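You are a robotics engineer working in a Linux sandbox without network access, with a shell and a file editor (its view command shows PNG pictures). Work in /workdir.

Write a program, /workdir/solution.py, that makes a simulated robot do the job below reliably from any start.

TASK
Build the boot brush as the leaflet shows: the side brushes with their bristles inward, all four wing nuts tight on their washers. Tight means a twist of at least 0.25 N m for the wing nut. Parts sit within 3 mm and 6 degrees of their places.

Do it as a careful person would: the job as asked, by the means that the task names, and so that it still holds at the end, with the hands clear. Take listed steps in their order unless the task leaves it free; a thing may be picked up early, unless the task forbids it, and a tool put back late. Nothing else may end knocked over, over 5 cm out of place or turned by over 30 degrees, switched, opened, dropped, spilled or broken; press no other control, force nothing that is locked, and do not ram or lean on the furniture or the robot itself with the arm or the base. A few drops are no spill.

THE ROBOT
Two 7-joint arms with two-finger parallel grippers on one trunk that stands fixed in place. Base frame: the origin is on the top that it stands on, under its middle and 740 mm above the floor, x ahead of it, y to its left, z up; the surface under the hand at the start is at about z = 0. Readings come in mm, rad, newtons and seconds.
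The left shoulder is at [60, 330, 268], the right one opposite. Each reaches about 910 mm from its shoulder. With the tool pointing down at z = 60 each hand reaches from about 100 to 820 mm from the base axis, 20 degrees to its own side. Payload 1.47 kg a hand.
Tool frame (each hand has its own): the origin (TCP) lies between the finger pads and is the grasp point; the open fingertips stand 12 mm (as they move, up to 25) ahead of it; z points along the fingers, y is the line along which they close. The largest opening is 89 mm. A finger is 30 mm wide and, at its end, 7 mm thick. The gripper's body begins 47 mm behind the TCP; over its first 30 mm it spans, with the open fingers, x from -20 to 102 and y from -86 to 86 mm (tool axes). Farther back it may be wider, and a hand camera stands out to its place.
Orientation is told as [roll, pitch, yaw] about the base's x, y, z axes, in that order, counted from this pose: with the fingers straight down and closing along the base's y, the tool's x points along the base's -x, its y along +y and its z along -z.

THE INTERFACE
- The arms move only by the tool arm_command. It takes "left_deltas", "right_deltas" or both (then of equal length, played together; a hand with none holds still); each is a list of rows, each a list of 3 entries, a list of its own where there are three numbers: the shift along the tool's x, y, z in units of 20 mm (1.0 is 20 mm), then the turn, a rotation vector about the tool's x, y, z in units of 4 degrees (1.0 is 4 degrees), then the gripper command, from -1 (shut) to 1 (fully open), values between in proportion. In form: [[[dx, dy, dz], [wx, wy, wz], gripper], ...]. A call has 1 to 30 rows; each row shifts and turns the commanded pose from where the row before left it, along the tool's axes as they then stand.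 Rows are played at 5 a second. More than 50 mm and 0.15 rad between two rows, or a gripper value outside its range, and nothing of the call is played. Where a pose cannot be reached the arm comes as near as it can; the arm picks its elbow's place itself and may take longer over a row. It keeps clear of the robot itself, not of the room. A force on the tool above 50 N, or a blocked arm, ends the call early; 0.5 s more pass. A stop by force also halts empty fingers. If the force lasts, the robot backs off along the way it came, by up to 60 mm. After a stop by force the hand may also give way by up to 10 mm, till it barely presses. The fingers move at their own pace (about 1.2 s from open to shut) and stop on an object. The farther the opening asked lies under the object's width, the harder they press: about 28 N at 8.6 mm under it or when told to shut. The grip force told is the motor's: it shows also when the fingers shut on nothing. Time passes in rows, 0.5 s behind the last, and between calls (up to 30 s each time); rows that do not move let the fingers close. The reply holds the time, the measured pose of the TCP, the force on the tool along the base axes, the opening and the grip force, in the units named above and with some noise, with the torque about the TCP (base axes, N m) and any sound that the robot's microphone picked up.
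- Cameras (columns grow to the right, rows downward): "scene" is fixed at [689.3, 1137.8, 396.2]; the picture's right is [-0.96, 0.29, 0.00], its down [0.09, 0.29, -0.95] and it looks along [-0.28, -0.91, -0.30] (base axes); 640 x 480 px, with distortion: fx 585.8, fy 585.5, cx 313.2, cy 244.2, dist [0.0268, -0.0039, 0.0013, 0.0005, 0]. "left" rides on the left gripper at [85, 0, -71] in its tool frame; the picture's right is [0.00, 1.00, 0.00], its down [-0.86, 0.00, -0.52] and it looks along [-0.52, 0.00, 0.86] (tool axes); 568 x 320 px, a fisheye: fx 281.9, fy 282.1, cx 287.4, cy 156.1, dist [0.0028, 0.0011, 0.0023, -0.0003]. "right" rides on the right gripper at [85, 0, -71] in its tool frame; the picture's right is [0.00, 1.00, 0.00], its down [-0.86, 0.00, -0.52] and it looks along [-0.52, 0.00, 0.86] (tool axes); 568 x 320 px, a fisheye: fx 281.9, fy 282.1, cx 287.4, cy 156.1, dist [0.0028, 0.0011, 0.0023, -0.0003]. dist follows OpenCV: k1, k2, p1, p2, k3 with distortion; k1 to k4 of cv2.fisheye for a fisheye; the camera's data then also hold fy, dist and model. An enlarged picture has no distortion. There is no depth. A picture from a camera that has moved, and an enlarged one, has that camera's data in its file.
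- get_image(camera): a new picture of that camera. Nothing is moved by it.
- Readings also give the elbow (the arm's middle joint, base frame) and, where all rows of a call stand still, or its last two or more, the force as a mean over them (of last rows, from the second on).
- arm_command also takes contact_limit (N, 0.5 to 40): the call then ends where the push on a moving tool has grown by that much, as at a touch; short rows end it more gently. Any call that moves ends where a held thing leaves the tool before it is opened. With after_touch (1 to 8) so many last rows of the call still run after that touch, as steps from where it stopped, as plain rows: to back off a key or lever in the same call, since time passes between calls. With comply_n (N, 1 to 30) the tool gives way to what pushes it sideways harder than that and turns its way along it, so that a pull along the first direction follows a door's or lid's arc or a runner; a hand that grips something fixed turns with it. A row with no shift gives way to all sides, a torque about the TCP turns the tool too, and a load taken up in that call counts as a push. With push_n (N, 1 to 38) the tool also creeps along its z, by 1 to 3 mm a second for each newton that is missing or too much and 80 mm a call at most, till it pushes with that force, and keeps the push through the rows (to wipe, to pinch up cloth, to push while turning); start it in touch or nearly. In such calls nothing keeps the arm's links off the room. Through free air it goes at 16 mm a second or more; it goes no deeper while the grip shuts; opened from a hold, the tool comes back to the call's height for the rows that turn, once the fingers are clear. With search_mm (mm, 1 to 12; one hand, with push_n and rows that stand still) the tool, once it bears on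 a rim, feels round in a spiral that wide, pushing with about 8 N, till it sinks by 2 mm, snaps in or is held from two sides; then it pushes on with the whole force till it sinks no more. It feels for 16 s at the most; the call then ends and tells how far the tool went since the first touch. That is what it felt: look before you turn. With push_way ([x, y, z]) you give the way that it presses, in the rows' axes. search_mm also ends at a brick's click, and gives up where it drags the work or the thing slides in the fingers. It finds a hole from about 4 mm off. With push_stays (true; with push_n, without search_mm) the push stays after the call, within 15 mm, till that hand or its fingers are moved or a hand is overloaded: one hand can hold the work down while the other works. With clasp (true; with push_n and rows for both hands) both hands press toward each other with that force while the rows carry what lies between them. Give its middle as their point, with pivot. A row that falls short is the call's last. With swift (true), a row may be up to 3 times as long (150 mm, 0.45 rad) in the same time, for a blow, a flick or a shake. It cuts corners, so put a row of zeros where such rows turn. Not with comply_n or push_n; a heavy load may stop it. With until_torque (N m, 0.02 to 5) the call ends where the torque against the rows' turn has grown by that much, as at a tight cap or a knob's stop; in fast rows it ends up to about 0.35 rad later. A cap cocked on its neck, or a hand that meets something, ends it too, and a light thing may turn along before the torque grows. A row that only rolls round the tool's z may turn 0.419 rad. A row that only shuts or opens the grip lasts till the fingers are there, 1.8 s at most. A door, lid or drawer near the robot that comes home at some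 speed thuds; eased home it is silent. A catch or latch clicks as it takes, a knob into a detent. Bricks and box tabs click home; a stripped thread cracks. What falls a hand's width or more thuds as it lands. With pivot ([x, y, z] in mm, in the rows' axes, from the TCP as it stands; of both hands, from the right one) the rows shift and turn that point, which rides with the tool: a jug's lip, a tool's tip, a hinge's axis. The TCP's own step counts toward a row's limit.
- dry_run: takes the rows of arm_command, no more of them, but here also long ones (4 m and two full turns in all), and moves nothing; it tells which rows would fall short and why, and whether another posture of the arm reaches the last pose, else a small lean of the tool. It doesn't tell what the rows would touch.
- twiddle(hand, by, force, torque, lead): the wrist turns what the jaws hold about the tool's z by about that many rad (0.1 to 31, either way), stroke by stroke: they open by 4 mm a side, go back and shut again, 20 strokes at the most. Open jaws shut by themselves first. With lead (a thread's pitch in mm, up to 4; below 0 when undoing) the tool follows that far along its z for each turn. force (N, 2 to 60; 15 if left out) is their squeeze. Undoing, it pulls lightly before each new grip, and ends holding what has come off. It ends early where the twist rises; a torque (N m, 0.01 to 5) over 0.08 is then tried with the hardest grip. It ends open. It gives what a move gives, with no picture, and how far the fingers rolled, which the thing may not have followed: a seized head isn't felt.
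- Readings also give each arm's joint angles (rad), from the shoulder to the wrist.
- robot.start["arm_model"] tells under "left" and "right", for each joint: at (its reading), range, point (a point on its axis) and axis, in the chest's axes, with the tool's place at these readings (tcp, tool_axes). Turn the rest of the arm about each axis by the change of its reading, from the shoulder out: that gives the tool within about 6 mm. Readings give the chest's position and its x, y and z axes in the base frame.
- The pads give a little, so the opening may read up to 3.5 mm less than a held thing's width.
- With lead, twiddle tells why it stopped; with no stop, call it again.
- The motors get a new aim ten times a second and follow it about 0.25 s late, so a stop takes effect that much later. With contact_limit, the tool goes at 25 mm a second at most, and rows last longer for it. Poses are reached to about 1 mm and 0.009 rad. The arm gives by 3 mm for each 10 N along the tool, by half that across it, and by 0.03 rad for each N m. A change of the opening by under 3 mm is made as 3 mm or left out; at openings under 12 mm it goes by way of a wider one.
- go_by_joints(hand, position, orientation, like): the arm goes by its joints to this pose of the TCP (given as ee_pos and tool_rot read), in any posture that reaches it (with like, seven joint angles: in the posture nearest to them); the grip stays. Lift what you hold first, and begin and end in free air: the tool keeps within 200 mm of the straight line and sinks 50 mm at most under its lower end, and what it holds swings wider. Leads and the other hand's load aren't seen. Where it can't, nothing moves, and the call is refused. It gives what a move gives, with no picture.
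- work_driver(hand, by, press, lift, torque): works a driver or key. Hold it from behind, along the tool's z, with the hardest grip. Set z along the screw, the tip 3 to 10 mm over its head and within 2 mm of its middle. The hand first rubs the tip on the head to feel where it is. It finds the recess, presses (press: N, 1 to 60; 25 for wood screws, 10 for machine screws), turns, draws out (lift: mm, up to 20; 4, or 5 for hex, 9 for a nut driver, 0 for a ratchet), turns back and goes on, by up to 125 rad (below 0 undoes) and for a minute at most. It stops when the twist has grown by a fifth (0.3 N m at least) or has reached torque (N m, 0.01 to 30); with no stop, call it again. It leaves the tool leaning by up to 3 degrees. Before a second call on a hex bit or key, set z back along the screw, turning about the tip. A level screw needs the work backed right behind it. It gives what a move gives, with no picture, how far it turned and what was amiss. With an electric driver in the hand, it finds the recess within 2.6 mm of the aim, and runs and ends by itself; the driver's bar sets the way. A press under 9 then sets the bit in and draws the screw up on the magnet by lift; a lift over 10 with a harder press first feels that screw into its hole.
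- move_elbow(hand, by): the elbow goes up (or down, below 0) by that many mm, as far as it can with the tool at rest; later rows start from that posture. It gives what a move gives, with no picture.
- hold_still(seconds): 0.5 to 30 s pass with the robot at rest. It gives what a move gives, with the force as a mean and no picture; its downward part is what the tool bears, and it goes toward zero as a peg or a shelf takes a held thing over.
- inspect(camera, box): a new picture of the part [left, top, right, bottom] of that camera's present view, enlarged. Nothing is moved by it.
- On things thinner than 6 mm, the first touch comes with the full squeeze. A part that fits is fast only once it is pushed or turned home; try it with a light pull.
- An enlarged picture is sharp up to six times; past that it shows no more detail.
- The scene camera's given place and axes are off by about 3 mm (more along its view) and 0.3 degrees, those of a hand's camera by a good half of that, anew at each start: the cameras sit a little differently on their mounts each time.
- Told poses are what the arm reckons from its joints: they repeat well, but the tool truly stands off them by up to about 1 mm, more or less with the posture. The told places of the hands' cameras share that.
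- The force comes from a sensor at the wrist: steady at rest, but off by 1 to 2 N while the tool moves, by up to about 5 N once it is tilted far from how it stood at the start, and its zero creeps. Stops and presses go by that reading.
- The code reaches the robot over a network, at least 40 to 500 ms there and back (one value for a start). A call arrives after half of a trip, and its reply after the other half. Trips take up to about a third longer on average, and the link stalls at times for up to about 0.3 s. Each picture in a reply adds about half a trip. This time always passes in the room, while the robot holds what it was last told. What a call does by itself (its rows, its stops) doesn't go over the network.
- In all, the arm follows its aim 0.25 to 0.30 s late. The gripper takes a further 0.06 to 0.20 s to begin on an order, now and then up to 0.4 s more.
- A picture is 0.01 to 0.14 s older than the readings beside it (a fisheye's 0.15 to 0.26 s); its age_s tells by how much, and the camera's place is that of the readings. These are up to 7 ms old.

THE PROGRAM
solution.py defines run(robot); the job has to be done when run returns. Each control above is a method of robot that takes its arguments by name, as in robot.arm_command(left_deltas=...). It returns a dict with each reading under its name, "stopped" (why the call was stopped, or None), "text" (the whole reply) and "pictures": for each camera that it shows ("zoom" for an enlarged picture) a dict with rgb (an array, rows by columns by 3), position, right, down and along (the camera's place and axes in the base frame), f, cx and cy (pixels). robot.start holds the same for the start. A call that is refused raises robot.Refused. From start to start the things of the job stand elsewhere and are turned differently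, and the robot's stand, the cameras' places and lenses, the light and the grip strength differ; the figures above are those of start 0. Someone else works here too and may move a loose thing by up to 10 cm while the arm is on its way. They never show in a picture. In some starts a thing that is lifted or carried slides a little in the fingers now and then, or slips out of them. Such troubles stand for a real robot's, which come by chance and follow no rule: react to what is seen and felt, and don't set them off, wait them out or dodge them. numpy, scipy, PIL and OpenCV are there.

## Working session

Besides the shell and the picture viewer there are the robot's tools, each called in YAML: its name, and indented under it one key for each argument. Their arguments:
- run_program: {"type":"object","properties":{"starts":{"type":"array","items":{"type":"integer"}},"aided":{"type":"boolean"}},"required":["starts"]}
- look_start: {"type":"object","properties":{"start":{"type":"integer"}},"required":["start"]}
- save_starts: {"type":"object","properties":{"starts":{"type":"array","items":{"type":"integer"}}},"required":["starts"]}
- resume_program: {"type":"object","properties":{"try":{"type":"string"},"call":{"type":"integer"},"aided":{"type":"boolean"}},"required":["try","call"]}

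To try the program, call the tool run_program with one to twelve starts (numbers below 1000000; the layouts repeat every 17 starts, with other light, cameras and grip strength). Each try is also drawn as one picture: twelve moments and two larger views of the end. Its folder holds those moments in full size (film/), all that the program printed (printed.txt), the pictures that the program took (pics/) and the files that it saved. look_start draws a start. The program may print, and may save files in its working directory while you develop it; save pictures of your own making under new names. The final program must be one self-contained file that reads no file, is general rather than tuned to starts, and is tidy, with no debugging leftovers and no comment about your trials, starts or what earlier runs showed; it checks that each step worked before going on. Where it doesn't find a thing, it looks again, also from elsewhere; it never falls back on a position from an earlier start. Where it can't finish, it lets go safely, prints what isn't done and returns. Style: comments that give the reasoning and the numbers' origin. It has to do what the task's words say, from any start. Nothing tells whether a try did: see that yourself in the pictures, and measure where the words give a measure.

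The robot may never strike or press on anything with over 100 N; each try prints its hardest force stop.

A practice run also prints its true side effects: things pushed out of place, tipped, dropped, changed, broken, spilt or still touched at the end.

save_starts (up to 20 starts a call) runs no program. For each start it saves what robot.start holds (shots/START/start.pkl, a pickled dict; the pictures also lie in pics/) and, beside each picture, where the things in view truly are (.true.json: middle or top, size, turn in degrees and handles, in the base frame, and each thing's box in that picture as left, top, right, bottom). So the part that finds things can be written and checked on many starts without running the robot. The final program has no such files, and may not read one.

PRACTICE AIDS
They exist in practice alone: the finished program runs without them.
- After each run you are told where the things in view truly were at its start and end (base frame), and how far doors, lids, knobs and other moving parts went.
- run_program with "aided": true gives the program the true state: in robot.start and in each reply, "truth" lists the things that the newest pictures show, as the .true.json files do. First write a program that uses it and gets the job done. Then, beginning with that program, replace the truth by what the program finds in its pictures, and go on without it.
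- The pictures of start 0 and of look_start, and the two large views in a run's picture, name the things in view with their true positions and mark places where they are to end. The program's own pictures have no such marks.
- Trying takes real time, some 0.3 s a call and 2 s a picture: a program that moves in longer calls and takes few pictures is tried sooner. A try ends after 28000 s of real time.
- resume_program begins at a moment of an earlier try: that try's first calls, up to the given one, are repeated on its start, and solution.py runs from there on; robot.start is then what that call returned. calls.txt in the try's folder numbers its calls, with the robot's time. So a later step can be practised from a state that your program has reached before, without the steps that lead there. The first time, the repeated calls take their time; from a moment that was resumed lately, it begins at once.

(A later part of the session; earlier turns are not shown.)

run_program:
  starts: [0,1,2,3,4,5,6,7,8,9,10,11]
  aided: true

```text
start 0: the program ran to its end; ended at 1580 s after 822 calls; force stops 0; side effects: none; picture: runs/040_start0/film.png
truly, at the start (base frame, mm): boot brush base middle [407.0, 230.0, 66.0], turned -135.0 degrees; sole brush middle [540.0, 398.0, 22.0], turned -136.0 degrees; mud scraper middle [571.0, 452.0, 20.0], turned -132.0 degrees; side brush middle [701.0, 326.0, 25.0], turned 46.0 degrees; sole brush middle [249.0, 109.0, 22.0], turned -129.0 degrees; mud scraper middle [117.0, 125.0, 20.0], turned -133.0 degrees; side brush middle [317.0, -91.0, 25.0], turned 41.0 degrees; green spacer middle [587.0, 189.0, 18.0], turned -129.0 degrees; thick washer middle [506.0, 547.0, 4.0], turned -132.0 degrees; green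 spacer middle [626.0, 331.0, 18.0], turned -157.0 degrees; thick washer middle [606.0, 528.0, 4.0], turned -127.0 degrees; green spacer middle [435.0, 40.0, 18.0], turned -122.0 degrees; thick washer middle [107.0, 50.0, 4.0], turned -125.0 degrees; green spacer middle [281.0, -5.0, 18.0], turned -111.0 degrees; thick washer middle [145.0, 172.0, 4.0], turned -157.0 degrees; wing nut middle [708.0, 455.0, 11.0], turned -122.0 degrees
truly, at the end (base frame, mm): boot brush base middle [406.0, 230.0, 66.0], turned -135.0 degrees; sole brush middle [432.0, 255.0, 44.0], turned -135.0 degrees; mud scraper middle [336.0, 159.0, 42.0], turned -135.0 degrees; side brush middle [461.0, 175.0, 83.0], turned 45.0 degrees; sole brush middle [382.0, 204.0, 44.0], turned -135.0 degrees; mud scraper middle [478.0, 300.0, 42.0], turned 45.0 degrees; side brush middle [353.0, 285.0, 83.0], turned -135.0 degrees; green spacer middle [274.0, 228.0, 40.0], turned -174.0 degrees; thick washer middle [506.0, 547.0, 4.0], turned -132.0 degrees; green spacer middle [404.0, 97.0, 40.0], turned -158.0 degrees; thick washer middle [606.0, 528.0, 4.0], turned -127.0 degrees; green spacer middle [408.0, 362.0, 40.0], turned 43.0 degrees; thick washer middle [107.0, 50.0, 4.0], turned -125.0 degrees; green spacer middle [539.0, 232.0, 40.0], turned -93.0 degrees; thick washer middle [145.0, 172.0, 4.0], turned -157.0 degrees; wing nut middle [708.0, 455.0, 11.0], turned -122.0 degrees
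Trying again: practice drop of a sole brush.
recover sole brush True
Trying again: practice drop of a scraper.
recover scraper True
Trying again: practice drop of a side brush.
recover side brush True
Not done: 4 x washer to fit, 4 x wing nut to fit, 4 x wing nut to tighten.

start 1: the program ran to its end; ended at 1382 s after 775 calls; force stops 0; side effects: none; picture: runs/040_start1/film.png
truly, at the start (base frame, mm): boot brush base middle [407.0, 230.0, 66.0], turned -135.0 degrees; sole brush middle [471.0, 441.0, 22.0], turned -131.0 degrees; mud scraper middle [558.0, 473.0, 20.0], turned -133.0 degrees; side brush middle [706.0, 322.0, 25.0], turned 51.0 degrees; sole brush middle [247.0, 106.0, 22.0], turned -131.0 degrees; mud scraper middle [189.0, 68.0, 20.0], turned -139.0 degrees; side brush middle [303.0, -79.0, 25.0], turned 48.0 degrees; green spacer middle [606.0, 211.0, 18.0], turned -127.0 degrees; thick washer middle [589.0, 574.0, 4.0], turned -113.0 degrees; green spacer middle [533.0, 343.0, 18.0], turned -123.0 degrees; thick washer middle [609.0, 502.0, 4.0], turned -117.0 degrees; green spacer middle [313.0, 34.0, 18.0], turned -146.0 degrees; thick washer middle [99.0, 114.0, 4.0], turned -155.0 degrees; green spacer middle [248.0, -17.0, 18.0], turned -131.0 degrees; thick washer middle [130.0, 58.0, 4.0], turned -146.0 degrees; wing nut middle [685.0, 491.0, 11.0], turned -153.0 degrees
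truly, at the end (base frame, mm): boot brush base middle [407.0, 230.0, 66.0], turned -135.0 degrees; sole brush middle [382.0, 204.0, 44.0], turned 45.0 degrees; mud scraper middle [478.0, 300.0, 42.0], turned -135.0 degrees; side brush middle [461.0, 175.0, 83.0], turned 45.0 degrees; sole brush middle [432.0, 255.0, 44.0], turned -135.0 degrees; mud scraper middle [336.0, 159.0, 42.0], turned 45.0 degrees; side brush middle [351.0, 284.0, 83.0], turned -135.0 degrees; green spacer middle [408.0, 362.0, 40.0], turned -104.0 degrees; thick washer middle [589.0, 574.0, 4.0], turned -113.0 degrees; green spacer middle [405.0, 98.0, 40.0], turned -171.0 degrees; thick washer middle [609.0, 502.0, 4.0], turned -117.0 degrees; green spacer middle [274.0, 228.0, 40.0], turned -157.0 degrees; thick washer middle [99.0, 114.0, 4.0], turned -155.0 degrees; green spacer middle [539.0, 232.0, 40.0], turned -120.0 degrees; thick washer middle [130.0, 58.0, 4.0], turned -146.0 degrees; wing nut middle [685.0, 491.0, 11.0], turned -153.0 degrees
Trying again: practice drop of a sole brush.
Trying again: practice drop of a scraper.
recover scraper True
recover scraper True
Trying again: practice drop of a side brush.
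Not done: 4 x washer to fit, 4 x wing nut to fit, 4 x wing nut to tighten.

start 2: the program ran to its end; ended at 1479 s after 845 calls; force stops 0; side effects: none; picture: runs/040_start2/film.png
truly, at the start (base frame, mm): boot brush base middle [386.0, 257.0, 66.0], turned -142.0 degrees; sole brush middle [507.0, 426.0, 22.0], turned -133.0 degrees; mud scraper middle [573.0, 465.0, 20.0], turned -133.0 degrees; side brush middle [717.0, 356.0, 25.0], turned 43.0 degrees; sole brush middle [242.0, 111.0, 22.0], turned -143.0 degrees; mud scraper middle [160.0, 83.0, 20.0], turned -132.0 degrees; side brush middle [332.0, -87.0, 25.0], turned 41.0 degrees; green spacer middle [562.0, 184.0, 18.0], turned -131.0 degrees; thick washer middle [460.0, 540.0, 4.0], turned -100.0 degrees; green spacer middle [622.0, 347.0, 18.0], turned -156.0 degrees; thick washer middle [584.0, 537.0, 4.0], turned -102.0 degrees; green spacer middle [434.0, 45.0, 18.0], turned -137.0 degrees; thick washer middle [55.0, 90.0, 4.0], turned -164.0 degrees; green spacer middle [282.0, -36.0, 18.0], turned -123.0 degrees; thick washer middle [149.0, 172.0, 4.0], turned -162.0 degrees; wing nut middle [669.0, 485.0, 11.0], turned -133.0 degrees
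truly, at the end (base frame, mm): boot brush base middle [386.0, 257.0, 66.0], turned -142.0 degrees; sole brush middle [414.0, 279.0, 44.0], turned -142.0 degrees; mud scraper middle [465.0, 319.0, 42.0], turned -142.0 degrees; side brush middle [434.0, 196.0, 83.0], turned 38.0 degrees; sole brush middle [358.0, 234.0, 44.0], turned 38.0 degrees; mud scraper middle [308.0, 195.0, 42.0], turned -142.0 degrees; side brush middle [339.0, 318.0, 83.0], turned -142.0 degrees; green spacer middle [369.0, 125.0, 40.0], turned -81.0 degrees; thick washer middle [460.0, 540.0, 4.0], turned -100.0 degrees; green spacer middle [255.0, 271.0, 40.0], turned -50.0 degrees; thick washer middle [584.0, 537.0, 4.0], turned -102.0 degrees; green spacer middle [518.0, 244.0, 40.0], turned -153.0 degrees; thick washer middle [55.0, 90.0, 4.0], turned -164.0 degrees; green spacer middle [403.0, 387.0, 40.0], turned -30.0 degrees; thick washer middle [149.0, 172.0, 4.0], turned -162.0 degrees; wing nut middle [669.0, 485.0, 11.0], turned -133.0 degrees
Trying again: the fingers did not close on the sole brush.
Trying again: practice drop of a scraper.
recover scraper True
Trying again: practice drop of a spacer.
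stood up fallen spacer
stood up fallen spacer
Trying again: practice drop of a side brush.
recover side brush True
Not done: 4 x washer to fit, 4 x wing nut to fit, 4 x wing nut to tighten.

start 3: the program ran to its end; ended at 1014 s after 543 calls; force stops 0; side effects: none; picture: runs/040_start3/film.png
truly, at the start (base frame, mm): boot brush base middle [407.0, 230.0, 66.0], turned -135.0 degrees; sole brush middle [501.0, 408.0, 22.0], turned -141.0 degrees; mud scraper middle [528.0, 499.0, 20.0], turned -124.0 degrees; side brush middle [690.0, 314.0, 25.0], turned 45.0 degrees; sole brush middle [240.0, 109.0, 22.0], turned -142.0 degrees; mud scraper middle [187.0, 48.0, 20.0], turned -135.0 degrees; side brush middle [288.0, -78.0, 25.0], turned 46.0 degrees; green spacer middle [588.0, 333.0, 18.0], turned -137.0 degrees; thick washer middle [489.0, 597.0, 4.0], turned -131.0 degrees; green spacer middle [609.0, 366.0, 18.0], turned -136.0 degrees; thick washer middle [571.0, 545.0, 4.0], turned -130.0 degrees; green spacer middle [338.0, 59.0, 18.0], turned -147.0 degrees; thick washer middle [124.0, 184.0, 4.0], turned -138.0 degrees; green spacer middle [413.0, 34.0, 18.0], turned -132.0 degrees; thick washer middle [97.0, 17.0, 4.0], turned -130.0 degrees; wing nut middle [601.0, 432.0, 11.0], turned -142.0 degrees
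truly, at the end (base frame, mm): boot brush base middle [407.0, 230.0, 66.0], turned -135.0 degrees; sole brush middle [432.0, 255.0, 44.0], turned -135.0 degrees; mud scraper middle [478.0, 300.0, 42.0], turned -135.0 degrees; side brush middle [690.0, 314.0, 25.0], turned 45.0 degrees; sole brush middle [381.0, 204.0, 44.0], turned -135.0 degrees; mud scraper middle [336.0, 158.0, 42.0], turned -135.0 degrees; side brush middle [288.0, -78.0, 25.0], turned 46.0 degrees; green spacer middle [539.0, 232.0, 40.0], turned -76.0 degrees; thick washer middle [489.0, 597.0, 4.0], turned -131.0 degrees; green spacer middle [409.0, 362.0, 40.0], turned -96.0 degrees; thick washer middle [571.0, 545.0, 4.0], turned -130.0 degrees; green spacer middle [274.0, 228.0, 40.0], turned -24.0 degrees; thick washer middle [124.0, 184.0, 4.0], turned -138.0 degrees; green spacer middle [405.0, 97.0, 40.0], turned -115.0 degrees; thick washer middle [97.0, 17.0, 4.0], turned -130.0 degrees; wing nut middle [601.0, 432.0, 11.0], turned -142.0 degrees
Trying again: practice drop of a spacer.
Trying again: practice drop of a spacer.
Trying again: practice drop of a spacer.
recover spacer True
stood up fallen spacer
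stood up fallen spacer
stood up fallen spacer
Not done: 2 x side brush to fit, 4 x washer to fit, 4 x wing nut to fit, 4 x wing nut to tighten.

start 4: the program ran to its end; ended at 1124 s after 579 calls; force stops 0; side effects: none; picture: runs/040_start4/film.png
truly, at the start (base frame, mm): boot brush base middle [383.0, 227.0, 66.0], turned -134.0 degrees; sole brush middle [471.0, 430.0, 22.0], turned -114.0 degrees; mud scraper middle [568.0, 449.0, 20.0], turned -134.0 degrees; side brush middle [731.0, 261.0, 25.0], turned 19.0 degrees; sole brush middle [238.0, 114.0, 22.0], turned -136.0 degrees; mud scraper middle [186.0, 64.0, 20.0], turned -132.0 degrees; side brush middle [357.0, -43.0, 25.0], turned 39.0 degrees; green spacer middle [592.0, 271.0, 18.0], turned -159.0 degrees; thick washer middle [575.0, 580.0, 4.0], turned -113.0 degrees; green spacer middle [648.0, 389.0, 18.0], turned -152.0 degrees; thick washer middle [645.0, 515.0, 4.0], turned -160.0 degrees; green spacer middle [313.0, 47.0, 18.0], turned -132.0 degrees; thick washer middle [137.0, 219.0, 4.0], turned -129.0 degrees; green spacer middle [257.0, -6.0, 18.0], turned -135.0 degrees; thick washer middle [92.0, 64.0, 4.0], turned -107.0 degrees; wing nut middle [654.0, 462.0, 11.0], turned -120.0 degrees
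truly, at the end (base frame, mm): boot brush base middle [383.0, 227.0, 66.0], turned -134.0 degrees; sole brush middle [408.0, 252.0, 44.0], turned -135.0 degrees; mud scraper middle [313.0, 155.0, 42.0], turned -134.0 degrees; side brush middle [731.0, 261.0, 25.0], turned 19.0 degrees; sole brush middle [358.0, 201.0, 44.0], turned -134.0 degrees; mud scraper middle [453.0, 298.0, 42.0], turned -134.0 degrees; side brush middle [357.0, -43.0, 25.0], turned 39.0 degrees; green spacer middle [515.0, 231.0, 40.0], turned -32.0 degrees; thick washer middle [575.0, 580.0, 4.0], turned -113.0 degrees; green spacer middle [383.0, 359.0, 40.0], turned -119.0 degrees; thick washer middle [645.0, 515.0, 4.0], turned -160.0 degrees; green spacer middle [383.0, 95.0, 40.0], turned -145.0 degrees; thick washer middle [137.0, 219.0, 4.0], turned -129.0 degrees; green spacer middle [250.0, 223.0, 40.0], turned -117.0 degrees; thick washer middle [92.0, 64.0, 4.0], turned -107.0 degrees; wing nut middle [654.0, 462.0, 11.0], turned -120.0 degrees
Trying again: practice drop of a spacer.
Trying again: practice drop of a spacer.
recover spacer True
Trying again: practice drop of a spacer.
stood up fallen spacer
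stood up fallen spacer
Not done: 2 x side brush to fit, 4 x washer to fit, 4 x wing nut to fit, 4 x wing nut to tighten.

start 5: the program ran to its end; ended at 1521 s after 739 calls; force stops 0; side effects: none; picture: runs/040_start5/film.png
truly, at the start (base frame, mm): boot brush base middle [389.0, 248.0, 66.0], turned -140.0 degrees; sole brush middle [498.0, 421.0, 22.0], turned -134.0 degrees; mud scraper middle [569.0, 449.0, 20.0], turned -130.0 degrees; side brush middle [724.0, 301.0, 25.0], turned 38.0 degrees; sole brush middle [203.0, 141.0, 22.0], turned -139.0 degrees; mud scraper middle [190.0, 66.0, 20.0], turned -137.0 degrees; side brush middle [321.0, -72.0, 25.0], turned 51.0 degrees; green spacer middle [593.0, 326.0, 18.0], turned -131.0 degrees; thick washer middle [570.0, 559.0, 4.0], turned -131.0 degrees; green spacer middle [633.0, 364.0, 18.0], turned -156.0 degrees; thick washer middle [611.0, 510.0, 4.0], turned -118.0 degrees; green spacer middle [502.0, 54.0, 18.0], turned -169.0 degrees; thick washer middle [97.0, 127.0, 4.0], turned -111.0 degrees; green spacer middle [309.0, 78.0, 18.0], turned -108.0 degrees; thick washer middle [116.0, 39.0, 4.0], turned -156.0 degrees; wing nut middle [683.0, 495.0, 11.0], turned -158.0 degrees
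truly, at the end (base frame, mm): boot brush base middle [389.0, 248.0, 66.0], turned -140.0 degrees; sole brush middle [418.0, 271.0, 44.0], turned -140.0 degrees; mud scraper middle [312.0, 183.0, 42.0], turned -140.0 degrees; side brush middle [724.0, 301.0, 25.0], turned 38.0 degrees; sole brush middle [362.0, 225.0, 44.0], turned -141.0 degrees; mud scraper middle [467.0, 311.0, 42.0], turned -140.0 degrees; side brush middle [321.0, -72.0, 25.0], turned 51.0 degrees; green spacer middle [258.0, 258.0, 40.0], turned -21.0 degrees; thick washer middle [570.0, 559.0, 4.0], turned -131.0 degrees; green spacer middle [404.0, 379.0, 40.0], turned 74.0 degrees; thick washer middle [611.0, 510.0, 4.0], turned -118.0 degrees; green spacer middle [374.0, 117.0, 40.0], turned -150.0 degrees; thick washer middle [97.0, 127.0, 4.0], turned -111.0 degrees; green spacer middle [521.0, 237.0, 40.0], turned -63.0 degrees; thick washer middle [116.0, 39.0, 4.0], turned -156.0 degrees; wing nut middle [683.0, 495.0, 11.0], turned -158.0 degrees
Trying again: the fingers did not close on the scraper.
Trying again: practice drop of a spacer.
Trying again: practice drop of a spacer.
Trying again: practice drop of a spacer.
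recover spacer True
recover spacer True
stood up fallen spacer
stood up fallen spacer
Not done: 2 x side brush to fit, 4 x washer to fit, 4 x wing nut to fit, 4 x wing nut to tighten.

start 6: the program ran to its end; ended at 5226 s after 2436 calls; force stops 0; side effects: none; picture: runs/040_start6/film.png
truly, at the start (base frame, mm): boot brush base middle [373.0, 255.0, 66.0], turned -131.0 degrees; sole brush middle [504.0, 412.0, 22.0], turned -140.0 degrees; mud scraper middle [541.0, 484.0, 20.0], turned -137.0 degrees; side brush middle [734.0, 287.0, 25.0], turned 37.0 degrees; sole brush middle [237.0, 111.0, 22.0], turned -130.0 degrees; mud scraper middle [156.0, 90.0, 20.0], turned -135.0 degrees; side brush middle [375.0, -28.0, 25.0], turned 52.0 degrees; green spacer middle [559.0, 221.0, 18.0], turned -119.0 degrees; thick washer middle [463.0, 580.0, 4.0], turned -148.0 degrees; green spacer middle [626.0, 301.0, 18.0], turned -145.0 degrees; thick washer middle [531.0, 558.0, 4.0], turned -118.0 degrees; green spacer middle [341.0, 43.0, 18.0], turned -140.0 degrees; thick washer middle [45.0, 121.0, 4.0], turned -112.0 degrees; green spacer middle [299.0, 23.0, 18.0], turned -127.0 degrees; thick washer middle [157.0, -34.0, 4.0], turned -130.0 degrees; wing nut middle [657.0, 439.0, 11.0], turned -150.0 degrees
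truly, at the end (base frame, mm): boot brush base middle [373.0, 255.0, 66.0], turned -131.0 degrees; sole brush middle [350.0, 228.0, 44.0], turned -131.0 degrees; mud scraper middle [308.0, 180.0, 42.0], turned -131.0 degrees; side brush middle [432.0, 205.0, 83.0], turned 49.0 degrees; sole brush middle [397.0, 282.0, 44.0], turned -131.0 degrees; mud scraper middle [439.0, 330.0, 42.0], turned -131.0 degrees; side brush middle [315.0, 306.0, 83.0], turned -131.0 degrees; green spacer middle [505.0, 267.0, 40.0], turned -40.0 degrees; thick washer middle [505.0, 267.0, 112.0], turned 116.0 degrees; green spacer middle [380.0, 123.0, 40.0], turned -179.0 degrees; thick washer middle [366.0, 388.0, 112.0], turned -86.0 degrees; green spacer middle [366.0, 387.0, 40.0], turned -88.0 degrees; thick washer middle [242.0, 243.0, 112.0], turned 12.0 degrees; green spacer middle [241.0, 243.0, 40.0], turned -115.0 degrees; thick washer middle [307.0, 216.0, 33.0], turned 114.0 degrees; wing nut middle [657.0, 439.0, 11.0], turned -150.0 degrees
Trying again: the fingers did not close on the spacer.
Trying again: practice drop of a washer.
recover washer False
Trying again: practice drop of a washer.
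recover washer False
Trying again: practice drop of a washer.
recover washer True
recover washer False
Trying again: the arm stopped in row 14 (left hand): the held thing left the tool; the commanded pose is now the measured one.
recover washer False
recover washer False
recover washer False
Trying again: no washer is in sight and in reach.
recover washer False
Trying again: no washer is in sight and in reach.
recover washer False
Trying again: no washer is in sight and in reach.
recover washer False
Trying again: no washer is in sight and in reach.
recover washer False
Trying again: no washer is in sight and in reach.
Stopped: too many tries at a washer have failed.
Not done: 1 x washer to fit, 4 x wing nut to fit, 4 x wing nut to tighten.

start 7: the program ran to its end; ended at 4781 s after 1991 calls; force stops 0; side effects: none; picture: runs/040_start7/film.png
truly, at the start (base frame, mm): boot brush base middle [382.0, 247.0, 66.0], turned -135.0 degrees; sole brush middle [517.0, 390.0, 22.0], turned -146.0 degrees; mud scraper middle [543.0, 475.0, 20.0], turned -130.0 degrees; side brush middle [673.0, 306.0, 25.0], turned 47.0 degrees; sole brush middle [223.0, 131.0, 22.0], turned -126.0 degrees; mud scraper middle [159.0, 80.0, 20.0], turned -137.0 degrees; side brush middle [337.0, -38.0, 25.0], turned 44.0 degrees; green spacer middle [592.0, 318.0, 18.0], turned -127.0 degrees; thick washer middle [497.0, 571.0, 4.0], turned -121.0 degrees; green spacer middle [638.0, 382.0, 18.0], turned -144.0 degrees; thick washer middle [613.0, 520.0, 4.0], turned -141.0 degrees; green spacer middle [433.0, 97.0, 18.0], turned -150.0 degrees; thick washer middle [79.0, 86.0, 4.0], turned -129.0 degrees; green spacer middle [267.0, 32.0, 18.0], turned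 -132.0 degrees; thick washer middle [188.0, -11.0, 4.0], turned -140.0 degrees; wing nut middle [675.0, 460.0, 11.0], turned -142.0 degrees
truly, at the end (base frame, mm): boot brush base middle [382.0, 247.0, 66.0], turned -135.0 degrees; sole brush middle [408.0, 271.0, 44.0], turned -135.0 degrees; mud scraper middle [312.0, 176.0, 42.0], turned -135.0 degrees; side brush middle [437.0, 192.0, 83.0], turned 45.0 degrees; sole brush middle [357.0, 221.0, 44.0], turned 45.0 degrees; mud scraper middle [453.0, 317.0, 42.0], turned -135.0 degrees; side brush middle [328.0, 301.0, 83.0], turned -135.0 degrees; green spacer middle [385.0, 379.0, 40.0], turned -75.0 degrees; thick washer middle [450.0, 295.0, 30.0], turned 19.0 degrees; green spacer middle [515.0, 248.0, 40.0], turned 178.0 degrees; thick washer middle [407.0, 385.0, 26.0], turned 55.0 degrees; green spacer middle [250.0, 245.0, 40.0], turned -156.0 degrees; thick washer middle [386.0, 379.0, 112.0], turned 87.0 degrees; green spacer middle [379.0, 114.0, 40.0], turned -116.0 degrees; thick washer middle [377.0, 154.0, 106.0], turned -106.0 degrees; wing nut middle [675.0, 460.0, 11.0], turned -142.0 degrees
Trying again: the fingers did not close on the sole brush.
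Trying again: practice drop of a washer.
recover washer False
Trying again: practice drop of a washer.
recover washer False
Trying again: practice drop of a washer.
recover washer True
recover washer False
Trying again: the arm stopped in row 11 (left hand): the held thing left the tool; the commanded pose is now the measured one.
recover washer False
recover washer False
Trying again: no washer is in sight and in reach.
recover washer False
Trying again: no washer is in sight and in reach.
recover washer False
Trying again: no washer is in sight and in reach.
recover washer False
Trying again: no washer is in sight and in reach.
recover washer False
Trying again: no washer is in sight and in reach.
recover washer False
Trying again: no washer is in sight and in reach.
recover washer False
Trying again: no washer is in sight and in reach.
Stopped: too many tries at a washer have failed.
Not done: 3 x washer to fit, 4 x wing nut to fit, 4 x wing nut to tighten.

start 8: the program ran to its end; ended at 1266 s after 744 calls; force stops 0; side effects: none; picture: runs/040_start8/film.png
truly, at the start (base frame, mm): boot brush base middle [390.0, 255.0, 66.0], turned -131.0 degrees; sole brush middle [502.0, 422.0, 22.0], turned -128.0 degrees; mud scraper middle [569.0, 463.0, 20.0], turned -141.0 degrees; side brush middle [690.0, 314.0, 25.0], turned 45.0 degrees; sole brush middle [237.0, 117.0, 22.0], turned -143.0 degrees; mud scraper middle [185.0, 51.0, 20.0], turned -136.0 degrees; side brush middle [301.0, -63.0, 25.0], turned 45.0 degrees; green spacer middle [570.0, 352.0, 18.0], turned -134.0 degrees; thick washer middle [598.0, 570.0, 4.0], turned -166.0 degrees; green spacer middle [644.0, 371.0, 18.0], turned -158.0 degrees; thick washer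 middle [608.0, 330.0, 4.0], turned -112.0 degrees; green spacer middle [309.0, 50.0, 18.0], turned -128.0 degrees; thick washer middle [143.0, 184.0, 4.0], turned -115.0 degrees; green spacer middle [283.0, 7.0, 18.0], turned -135.0 degrees; thick washer middle [70.0, 79.0, 4.0], turned -160.0 degrees; wing nut middle [683.0, 497.0, 11.0], turned -115.0 degrees
truly, at the end (base frame, mm): boot brush base middle [390.0, 255.0, 66.0], turned -131.0 degrees; sole brush middle [413.0, 282.0, 44.0], turned -131.0 degrees; mud scraper middle [456.0, 330.0, 42.0], turned -131.0 degrees; side brush middle [332.0, 305.0, 83.0], turned -131.0 degrees; sole brush middle [367.0, 228.0, 44.0], turned -131.0 degrees; mud scraper middle [324.0, 179.0, 42.0], turned -131.0 degrees; side brush middle [448.0, 204.0, 83.0], turned 49.0 degrees; green spacer middle [396.0, 123.0, 40.0], turned 168.0 degrees; thick washer middle [258.0, 245.0, 112.0], turned 149.0 degrees; green spacer middle [257.0, 244.0, 40.0], turned 174.0 degrees; thick washer middle [396.0, 122.0, 112.0], turned -149.0 degrees; green spacer middle [522.0, 265.0, 40.0], turned -108.0 degrees; thick washer middle [522.0, 266.0, 112.0], turned -21.0 degrees; green spacer middle [383.0, 387.0, 40.0], turned -28.0 degrees; thick washer middle [384.0, 387.0, 112.0], turned -100.0 degrees; wing nut middle [683.0, 497.0, 11.0], turned -115.0 degrees
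Trying again: practice drop of a washer.
Trying again: practice drop of a washer.
Trying again: practice drop of a washer.
recover washer True
Not done: 4 x wing nut to fit, 4 x wing nut to tighten.

start 9: the program ran to its end; ended at 4949 s after 2342 calls; force stops 0; side effects: none; picture: runs/040_start9/film.png
truly, at the start (base frame, mm): boot brush base middle [393.0, 238.0, 66.0], turned -134.0 degrees; sole brush middle [507.0, 414.0, 22.0], turned -129.0 degrees; mud scraper middle [583.0, 442.0, 20.0], turned -131.0 degrees; side brush middle [733.0, 289.0, 25.0], turned 50.0 degrees; sole brush middle [182.0, 194.0, 22.0], turned -136.0 degrees; mud scraper middle [142.0, 120.0, 20.0], turned -138.0 degrees; side brush middle [322.0, -53.0, 25.0], turned 45.0 degrees; green spacer middle [615.0, 300.0, 18.0], turned -110.0 degrees; thick washer middle [620.0, 555.0, 4.0], turned -103.0 degrees; green spacer middle [653.0, 345.0, 18.0], turned -132.0 degrees; thick washer middle [513.0, 506.0, 4.0], turned -136.0 degrees; green spacer middle [302.0, 77.0, 18.0], turned -136.0 degrees; thick washer middle [25.0, 166.0, 4.0], turned -143.0 degrees; green spacer middle [232.0, 58.0, 18.0], turned -109.0 degrees; thick washer middle [74.0, 48.0, 4.0], turned -136.0 degrees; wing nut middle [651.0, 470.0, 11.0], turned -127.0 degrees
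truly, at the end (base frame, mm): boot brush base middle [393.0, 238.0, 66.0], turned -134.0 degrees; sole brush middle [368.0, 212.0, 44.0], turned -134.0 degrees; mud scraper middle [463.0, 309.0, 42.0], turned -134.0 degrees; side brush middle [449.0, 183.0, 83.0], turned 46.0 degrees; sole brush middle [419.0, 264.0, 44.0], turned -134.0 degrees; mud scraper middle [323.0, 167.0, 42.0], turned -134.0 degrees; side brush middle [338.0, 293.0, 83.0], turned -134.0 degrees; green spacer middle [261.0, 234.0, 40.0], turned -157.0 degrees; thick washer middle [261.0, 234.0, 112.0], turned -136.0 degrees; green spacer middle [392.0, 106.0, 40.0], turned 170.0 degrees; thick washer middle [393.0, 105.0, 112.0], turned -179.0 degrees; green spacer middle [526.0, 242.0, 40.0], turned -133.0 degrees; thick washer middle [394.0, 370.0, 112.0], turned 10.0 degrees; green spacer middle [394.0, 371.0, 40.0], turned 2.0 degrees; thick washer middle [525.0, 241.0, 112.0], turned -173.0 degrees; wing nut middle [492.0, 589.0, 9.0], turned -1.0 degrees
Trying again: the fingers did not close on the scraper.
Trying again: the arm stopped in row 5 (left hand): the held thing left the tool; the commanded pose is now the measured one.
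Trying again: practice drop of a wing nut.
recover wing nut False
Trying again: practice drop of a wing nut.
recover wing nut False
Trying again: practice drop of a wing nut.
Trying again: the wing nut is caught on something.
recover wing nut False
recover wing nut False
stood up fallen wing nut
recover wing nut False
Trying again: no fallen wing nut is in sight and in reach.
recover wing nut False
Trying again: no fallen wing nut is in sight and in reach.
recover wing nut False
Trying again: no fallen wing nut is in sight and in reach.
Trying again: the fingers did not close on the wing nut.
recover wing nut False
Trying again: no fallen wing nut is in sight and in reach.
recover wing nut False
Trying again: no fallen wing nut is in sight and in reach.
Trying again: the fingers did not close on the wing nut.
Stopped: too many tries at a wing nut have failed.
Not done: 3 x wing nut to fit, 3 x wing nut to tighten.

start 10: the program ran to its end; ended at 4840 s after 2289 calls; force stops 0; side effects: none; picture: runs/040_start10/film.png
truly, at the start (base frame, mm): boot brush base middle [382.0, 253.0, 66.0], turned -126.0 degrees; sole brush middle [526.0, 401.0, 22.0], turned -130.0 degrees; mud scraper middle [578.0, 445.0, 20.0], turned -135.0 degrees; side brush middle [743.0, 303.0, 25.0], turned 57.0 degrees; sole brush middle [241.0, 117.0, 22.0], turned -137.0 degrees; mud scraper middle [139.0, 102.0, 20.0], turned -133.0 degrees; side brush middle [322.0, -53.0, 25.0], turned 45.0 degrees; green spacer middle [617.0, 313.0, 18.0], turned -126.0 degrees; thick washer middle [482.0, 549.0, 4.0], turned -142.0 degrees; green spacer middle [627.0, 219.0, 18.0], turned -127.0 degrees; thick washer middle [582.0, 535.0, 4.0], turned -112.0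 degrees; green spacer middle [335.0, 41.0, 18.0], turned -120.0 degrees; thick washer middle [35.0, 149.0, 4.0], turned -97.0 degrees; green spacer middle [307.0, 9.0, 18.0], turned -136.0 degrees; thick washer middle [236.0, 34.0, 4.0], turned -126.0 degrees; wing nut middle [716.0, 385.0, 11.0], turned -145.0 degrees
truly, at the end (base frame, mm): boot brush base middle [382.0, 253.0, 66.0], turned -126.0 degrees; sole brush middle [403.0, 282.0, 44.0], turned -126.0 degrees; mud scraper middle [323.0, 172.0, 42.0], turned -126.0 degrees; side brush middle [445.0, 206.0, 83.0], turned 54.0 degrees; sole brush middle [360.0, 225.0, 44.0], turned -126.0 degrees; mud scraper middle [441.0, 333.0, 42.0], turned 54.0 degrees; side brush middle [319.0, 298.0, 83.0], turned -126.0 degrees; green spacer middle [400.0, 121.0, 40.0], turned -143.0 degrees; thick washer middle [252.0, 230.0, 112.0], turned 166.0 degrees; green spacer middle [512.0, 275.0, 40.0], turned -137.0 degrees; thick washer middle [401.0, 121.0, 112.0], turned -163.0 degrees; green spacer middle [364.0, 384.0, 40.0], turned 10.0 degrees; thick washer middle [364.0, 384.0, 112.0], turned 33.0 degrees; green spacer middle [251.0, 231.0, 40.0], turned -140.0 degrees; thick washer middle [513.0, 275.0, 112.0], turned -88.0 degrees; wing nut middle [327.0, 202.0, 33.0], turned -34.0 degrees
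Trying again: practice drop of a wing nut.
recover wing nut False
Trying again: practice drop of a wing nut.
recover wing nut False
Trying again: practice drop of a wing nut.
recover wing nut True
recover wing nut False
recover wing nut False
recover wing nut False
Trying again: no wing nut is in sight and in reach.
recover wing nut False
Trying again: no wing nut is in sight and in reach.
recover wing nut False
Trying again: no wing nut is in sight and in reach.
recover wing nut False
Trying again: no wing nut is in sight and in reach.
recover wing nut False
Trying again: no wing nut is in sight and in reach.
recover wing nut False
Trying again: no wing nut is in sight and in reach.
recover wing nut False
Trying again: no wing nut is in sight and in reach.
Stopped: too many tries at a wing nut have failed.
Not done: 2 x wing nut to fit, 2 x wing nut to tighten.

start 11: the program ran to its end; ended at 5726 s after 2438 calls; force stops 0; side effects: none; picture: runs/040_start11/film.png
truly, at the start (base frame, mm): boot brush base middle [394.0, 241.0, 66.0], turned -136.0 degrees; sole brush middle [517.0, 392.0, 22.0], turned -144.0 degrees; mud scraper middle [554.0, 466.0, 20.0], turned -140.0 degrees; side brush middle [634.0, 219.0, 25.0], turned 48.0 degrees; sole brush middle [196.0, 142.0, 22.0], turned -132.0 degrees; mud scraper middle [146.0, 100.0, 20.0], turned -137.0 degrees; side brush middle [388.0, -27.0, 25.0], turned 39.0 degrees; green spacer middle [597.0, 321.0, 18.0], turned -153.0 degrees; thick washer middle [542.0, 575.0, 4.0], turned -141.0 degrees; green spacer middle [643.0, 387.0, 18.0], turned -143.0 degrees; thick washer middle [461.0, 517.0, 4.0], turned -127.0 degrees; green spacer middle [321.0, 35.0, 18.0], turned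 -132.0 degrees; thick washer middle [122.0, 217.0, 4.0], turned -124.0 degrees; green spacer middle [282.0, -12.0, 18.0], turned -106.0 degrees; thick washer middle [128.0, 0.0, 4.0], turned -138.0 degrees; wing nut middle [728.0, 366.0, 11.0], turned -134.0 degrees
truly, at the end (base frame, mm): boot brush base middle [394.0, 241.0, 66.0], turned -136.0 degrees; sole brush middle [369.0, 216.0, 44.0], turned -136.0 degrees; mud scraper middle [466.0, 311.0, 42.0], turned -136.0 degrees; side brush middle [449.0, 186.0, 83.0], turned 44.0 degrees; sole brush middle [420.0, 266.0, 44.0], turned -136.0 degrees; mud scraper middle [323.0, 170.0, 42.0], turned -135.0 degrees; side brush middle [340.0, 296.0, 83.0], turned -136.0 degrees; green spacer middle [262.0, 241.0, 40.0], turned 176.0 degrees; thick washer middle [263.0, 240.0, 112.0], turned 149.0 degrees; green spacer middle [392.0, 109.0, 40.0], turned 173.0 degrees; thick washer middle [390.0, 109.0, 112.0], turned -177.0 degrees; green spacer middle [527.0, 241.0, 40.0], turned -124.0 degrees; thick washer middle [398.0, 373.0, 112.0], turned -40.0 degrees; green spacer middle [399.0, 373.0, 40.0], turned 10.0 degrees; thick washer middle [527.0, 241.0, 112.0], turned -123.0 degrees; wing nut middle [329.0, 203.0, 30.0], turned 134.0 degrees
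Trying again: the fingers did not close on the scraper.
Trying again: the arm stopped in row 5 (left hand): the held thing left the tool; the commanded pose is now the measured one.
Trying again: practice drop of a wing nut.
Trying again: practice drop of a wing nut.
recover wing nut False
Trying again: practice drop of a wing nut.
Trying again: the wing nut is caught on something.
recover wing nut False
Trying again: the arm stopped in row 5 (left hand): the held thing left the tool; the commanded pose is now the measured one.
recover wing nut False
Trying again: the arm stopped in row 19 (left hand): the held thing left the tool; the commanded pose is now the measured one.
recover wing nut True
recover wing nut False
stood up fallen wing nut
recover wing nut False
stood up fallen wing nut
recover wing nut False
Trying again: the arm stopped in row 9 (left hand): the arm was blocked (forearm on something outside); the commanded pose is now the measured one.
recover wing nut False
Trying again: the arm stopped in row 5 (left hand): the held thing left the tool; the commanded pose is now the measured one.
recover wing nut False
Trying again: the arm stopped in row 7 (left hand): the held thing left the tool; the commanded pose is now the measured one.
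Trying again: the fingers did not close on the wing nut.
Stopped: too many tries at a wing nut have failed.
Not done: 4 x wing nut to fit, 4 x wing nut to tighten.
```

```bash
cd /workdir; for s in 6 7 8; do echo "== $s"; grep -E "STRAY|PLAN|DROP|PRINT" runs/040_start$s/trace.txt | grep -v "sc 0.0[0-4]" | grep -v "None$" | cut -c1-150 | head -34; done
```

```text
== 6
[232 371s] PRINT Trying again: the fingers did not close on the spacer.
[465 746s] DROP washer [-95.75  91.17 223.1 ]
[466 748s] PRINT Trying again: practice drop of a washer.
[571 950s] STRAY washer #87-90 [241. 241.] [-73.  24.  36.] tilt 91 sc 0.25 err [0. 0. 3.] true tilt 90
[586 984s] STRAY washer #87-95 [307. 216.] [-73.  24.  35.] tilt 92 sc 0.21 err [ 0. -0.  2.] true tilt 90
[586 984s] PRINT recover washer False
[602 1030s] DROP washer [-96.17 -92.39 203.4 ]
[603 1032s] PRINT Trying again: practice drop of a washer.
[708 1233s] STRAY washer #129-132 [380. 122.] [-73.  25.  35.] tilt 88 sc 0.29 err [-0. -0.  2.] true tilt 90
[723 1267s] STRAY washer #129-137 [307. 216.] [-73.  25.  35.] tilt 88 sc 0.19 err [-0. -1.  2.] true tilt 90
[723 1267s] PRINT recover washer False
[739 1318s] DROP washer [ 94.69 -91.4  204.1 ]
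[740 1319s] PRINT Trying again: practice drop of a washer.
[847 1526s] STRAY washer #171-174 [532. 559.] [332.  78.   5.] tilt 6 sc 1.10 err [ 0. -0.  1.] true tilt 0
[863 1563s] STRAY washer #171-179 [531. 558.] [332.  78.   5.] tilt 6 sc 1.08 err [-0. -1.  1.] true tilt 0
[866 1563s] PLAN 3 36 w 24 [-0. -8. 26.] lean 6 -> [393. 555.  -0.] lean 0 tilt 0
[887 1623s] PRINT recover washer True
[994 1839s] STRAY washer #214-217 [531. 557.] [126.  33.  27.] tilt 2 sc 0.91 err [ 1. -1.  1.] true tilt 0
[1009 1873s] STRAY washer #214-222 [430. 372.] [126.  34.  27.] tilt 5 sc 0.80 err [ 0. -0.  1.] true tilt 0
[1009 1873s] PRINT recover washer False
[1139 2136s] STRAY washer #256-259 [531. 557.] [126.  33.  26.] tilt 3 sc 0.91 err [ 1. -1.  0.] true tilt 0
[1154 2170s] STRAY washer #256-264 [430. 372.] [126.  34.  27.] tilt 178 sc 0.83 err [ 0. -0.  1.] true tilt 0
[1157 2170s] PLAN 2 24 w 24 [ -4.   7. -18.] lean 2 -> [393. 555.  -0.] lean 0 tilt 180
[1166 2211s] PRINT Trying again: the arm stopped in row 14 (left hand): the held thing left the tool; the commanded pose is now the measured one.
[1308 2518s] STRAY washer #308-311 [407.  -6.] [-74.  25.  35.] tilt 89 sc 0.25 err [-1. -1.  2.] true tilt 90
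[1323 2554s] STRAY washer #308-316 [306. 215.] [-74.  24.  36.] tilt 87 sc 0.16 err [-0. -1.  3.] true tilt 90
[1336 2596s] STRAY washer #317-320 [380. 122.] [-74.  25.  35.] tilt 89 sc 0.27 err [-1. -1.  2.] true tilt 90
[1351 2632s] STRAY washer #317-325 [306. 215.] [-74.  25.  36.] tilt 84 sc 0.18 err [-0. -1.  3.] true tilt 90
[1351 2632s] PRINT recover washer False
[1496 2968s] STRAY washer #363-366 [504. 267.] [-74.  23.  36.] tilt 90 sc 0.14 err [ 0. -2.  3.] true tilt 90
[1511 3005s] STRAY washer #363-371 [307. 214.] [-73.  24.  35.] tilt 87 sc 0.15 err [ 0. -1.  2.] true tilt 90
[1524 3047s] STRAY washer #372-375 [407.  -6.] [-74.  25.  34.] tilt 93 sc 0.23 err [-1. -0.  1.] true tilt 90
[1539 3083s] STRAY washer #372-380 [306. 216.] [-74.  25.  36.] tilt 88 sc 0.17 err [-0. -1.  3.] true tilt 90
[1552 3125s] STRAY washer #381-384 [380. 122.] [-75.  25.  36.] tilt 79 sc 0.28 err [-1. -1.  3.] true tilt 90
== 7
[51 115s] PRINT Trying again: the fingers did not close on the sole brush.
[455 887s] DROP washer [ 36.26 -10.07 245.1 ]
[456 888s] PRINT Trying again: practice drop of a washer.
[564 1132s] STRAY washer #87-90 [415. 265.] [115.  81.  28.] tilt 162 sc 0.54 err [-1.  0.  2.] true tilt 180
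[579 1169s] STRAY washer #87-95 [406. 385.] [115.  81.  28.] tilt 161 sc 0.54 err [-1.  0.  2.] true tilt 180
[579 1169s] PRINT recover washer False
[596 1221s] DROP washer [ -6.92 -35.29 243.9 ]
[597 1223s] PRINT Trying again: practice drop of a washer.
[706 1478s] STRAY washer #129-132 [402. 217.] [116.  81.  28.] tilt 19 sc 0.43 err [-0.  0.  2.] true tilt 180
[721 1515s] STRAY washer #129-137 [407. 385.] [115.  81.  28.] tilt 162 sc 0.52 err [-0.  0.  2.] true tilt 180
[721 1515s] PRINT recover washer False
[771 1587s] DROP washer [ 36.22  -9.89 245.  ]
[772 1589s] PRINT Trying again: practice drop of a washer.
[885 1843s] STRAY washer #171-174 [78. 85.] [-328.  101.    5.] tilt 1 sc 1.16 err [0. 0. 1.] true tilt 0
[902 1889s] STRAY washer #171-179 [79. 86.] [-328.  101.    5.] tilt 3 sc 1.15 err [0. 0. 1.] true tilt 0
[909 1889s] PLAN 20 240 w 24 [ 0. -0. 26.] lean 3 -> [322. 547.  -0.] lean 0 tilt 0
[930 1973s] PRINT recover washer True
[1040 2236s] STRAY washer #214-217 [79. 86.] [-122.  101.   29.] tilt 122 sc 0.12 err [-152.   78.  -77.] true tilt 2
[1056 2279s] STRAY washer #214-222 [225. 232.] [-69. -61. 106.] tilt 5 sc 0.24 err [-0.  0.  0.] true tilt 2
[1056 2279s] PRINT recover washer False
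[1072 2325s] PRINT Trying again: the arm stopped in row 11 (left hand): the held thing left the tool; the commanded pose is now the measured one.
[1179 2565s] STRAY washer #256-259 [413. 386.] [115.  81.  27.] tilt 11 sc 0.66
[1194 2606s] STRAY washer #256-264 [407. 385.] [115.  81.  27.] tilt 7 sc 0.61
[1194 2606s] PRINT recover washer False
[1314 2917s] STRAY washer #294-297 [413. 386.] [116.  81.  28.] tilt 17 sc 0.70 err [-0.  0.  2.] true tilt 180
[1329 2957s] STRAY washer #294-302 [407. 385.] [115.  81.  27.] tilt 3 sc 0.60 err [-0. -0.  1.] true tilt 180
[1329 2957s] PRINT recover washer False
[1329 2957s] PRINT Trying again: no washer is in sight and in reach.
[1425 3225s] STRAY washer #330-333 [413. 386.] [115.  80.  28.] tilt 16 sc 0.62 err [-0.  0.  2.] true tilt 180
[1440 3264s] STRAY washer #330-338 [407. 385.] [115.  80.  27.] tilt 3 sc 0.59 err [-0. -0.  1.] true tilt 180
[1440 3264s] PRINT recover washer False
[1440 3264s] PRINT Trying again: no washer is in sight and in reach.
[1534 3554s] STRAY washer #366-369 [413. 386.] [115.  81.  27.] tilt 12 sc 0.66 err [-0.  0.  1.] true tilt 180
[1549 3595s] STRAY washer #366-374 [407. 385.] [115.  81.  27.] tilt 6 sc 0.58 err [-0.  0.  1.] true tilt 180
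== 8
[417 640s] DROP washer [-93.79  91.84 205.2 ]
[418 642s] PRINT Trying again: practice drop of a washer.
[521 829s] DROP washer [-94.96 -91.29 204.3 ]
[522 830s] PRINT Trying again: practice drop of a washer.
[616 1013s] DROP washer [ 95.23 -91.72 205.  ]
[617 1014s] PRINT Trying again: practice drop of a washer.
[639 1060s] STRAY washer #113-116 [531. 349.] [163. -45.  12.] tilt 91 sc 0.84 err [0. 0. 1.] true tilt 90
[654 1094s] STRAY washer #113-121 [531. 348.] [164. -45.  12.] tilt 89 sc 0.81 err [1. 0. 1.] true tilt 90
[657 1094s] PLAN 20 240 w 24 [-21.   0.  12.] lean 9 -> [409. 555.  -0.] lean 60 tilt 30
[676 1164s] PRINT recover washer True
[744 1266s] PRINT Not done: 4 x wing nut to fit, 4 x wing nut to tighten.
```

```bash
cd /workdir && for r in runs/03[0-7]_start* runs/040_start*; do if [ -f $r/trace.txt ]; then awk -v r=$r '/=====/{k=$4" "$5} /stop:.*held thing left/{print r, k, $0}' $r/trace.txt | cut -c6-75; fi; done | awk '{print $2}' | sort | uniq -c; grep -l "held thing left" runs/037*/printed.txt | wc -l; grep -c "held thing left" runs/037*/printed.txt
```

```text
      4 fallen
      2 scraper
      6 side
      3 sole
      2 spacer
      4 washer
      6 wing
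4
runs/037_start100/printed.txt:3
runs/037_start101/printed.txt:2
runs/037_start102/printed.txt:2
runs/037_start103/printed.txt:0
runs/037_start104/printed.txt:0
runs/037_start105/printed.txt:0
runs/037_start106/printed.txt:1
runs/037_start107/printed.txt:0
runs/037_start108/printed.txt:0
runs/037_start109/printed.txt:0
runs/037_start110/printed.txt:0
runs/037_start111/printed.txt:0
```

```bash
cd /workdir && head -5 runs/037_start100/calls.txt | cut -c1-250; grep -h -B1 -A1 -i "left the tool" runs/037_start100/calls.txt | cut -c1-250 | head; for r in runs/0[1-4]*_start*; do if [ -f $r/trace.txt ]; then awk -v r=$r '/=====/{k=$4" "$5; n=0} /taken/{n=1} /settled/{if(n==1)n=2} /PLAN/{k="RESCUE x"} /stop:.*held thing left/{match($0,/row [0-9]+/); print substr(r,6), k, n, substr($0,RSTART,RLENGTH)}' $r/trace.txt; fi; done | column -c 200
```

```text
1 1.1 s arm_command
2 18.3 s arm_command
3 23.0 s arm_command
4 23.4 s dry_run
5 30.4 s arm_commandbash: column: command not found
```

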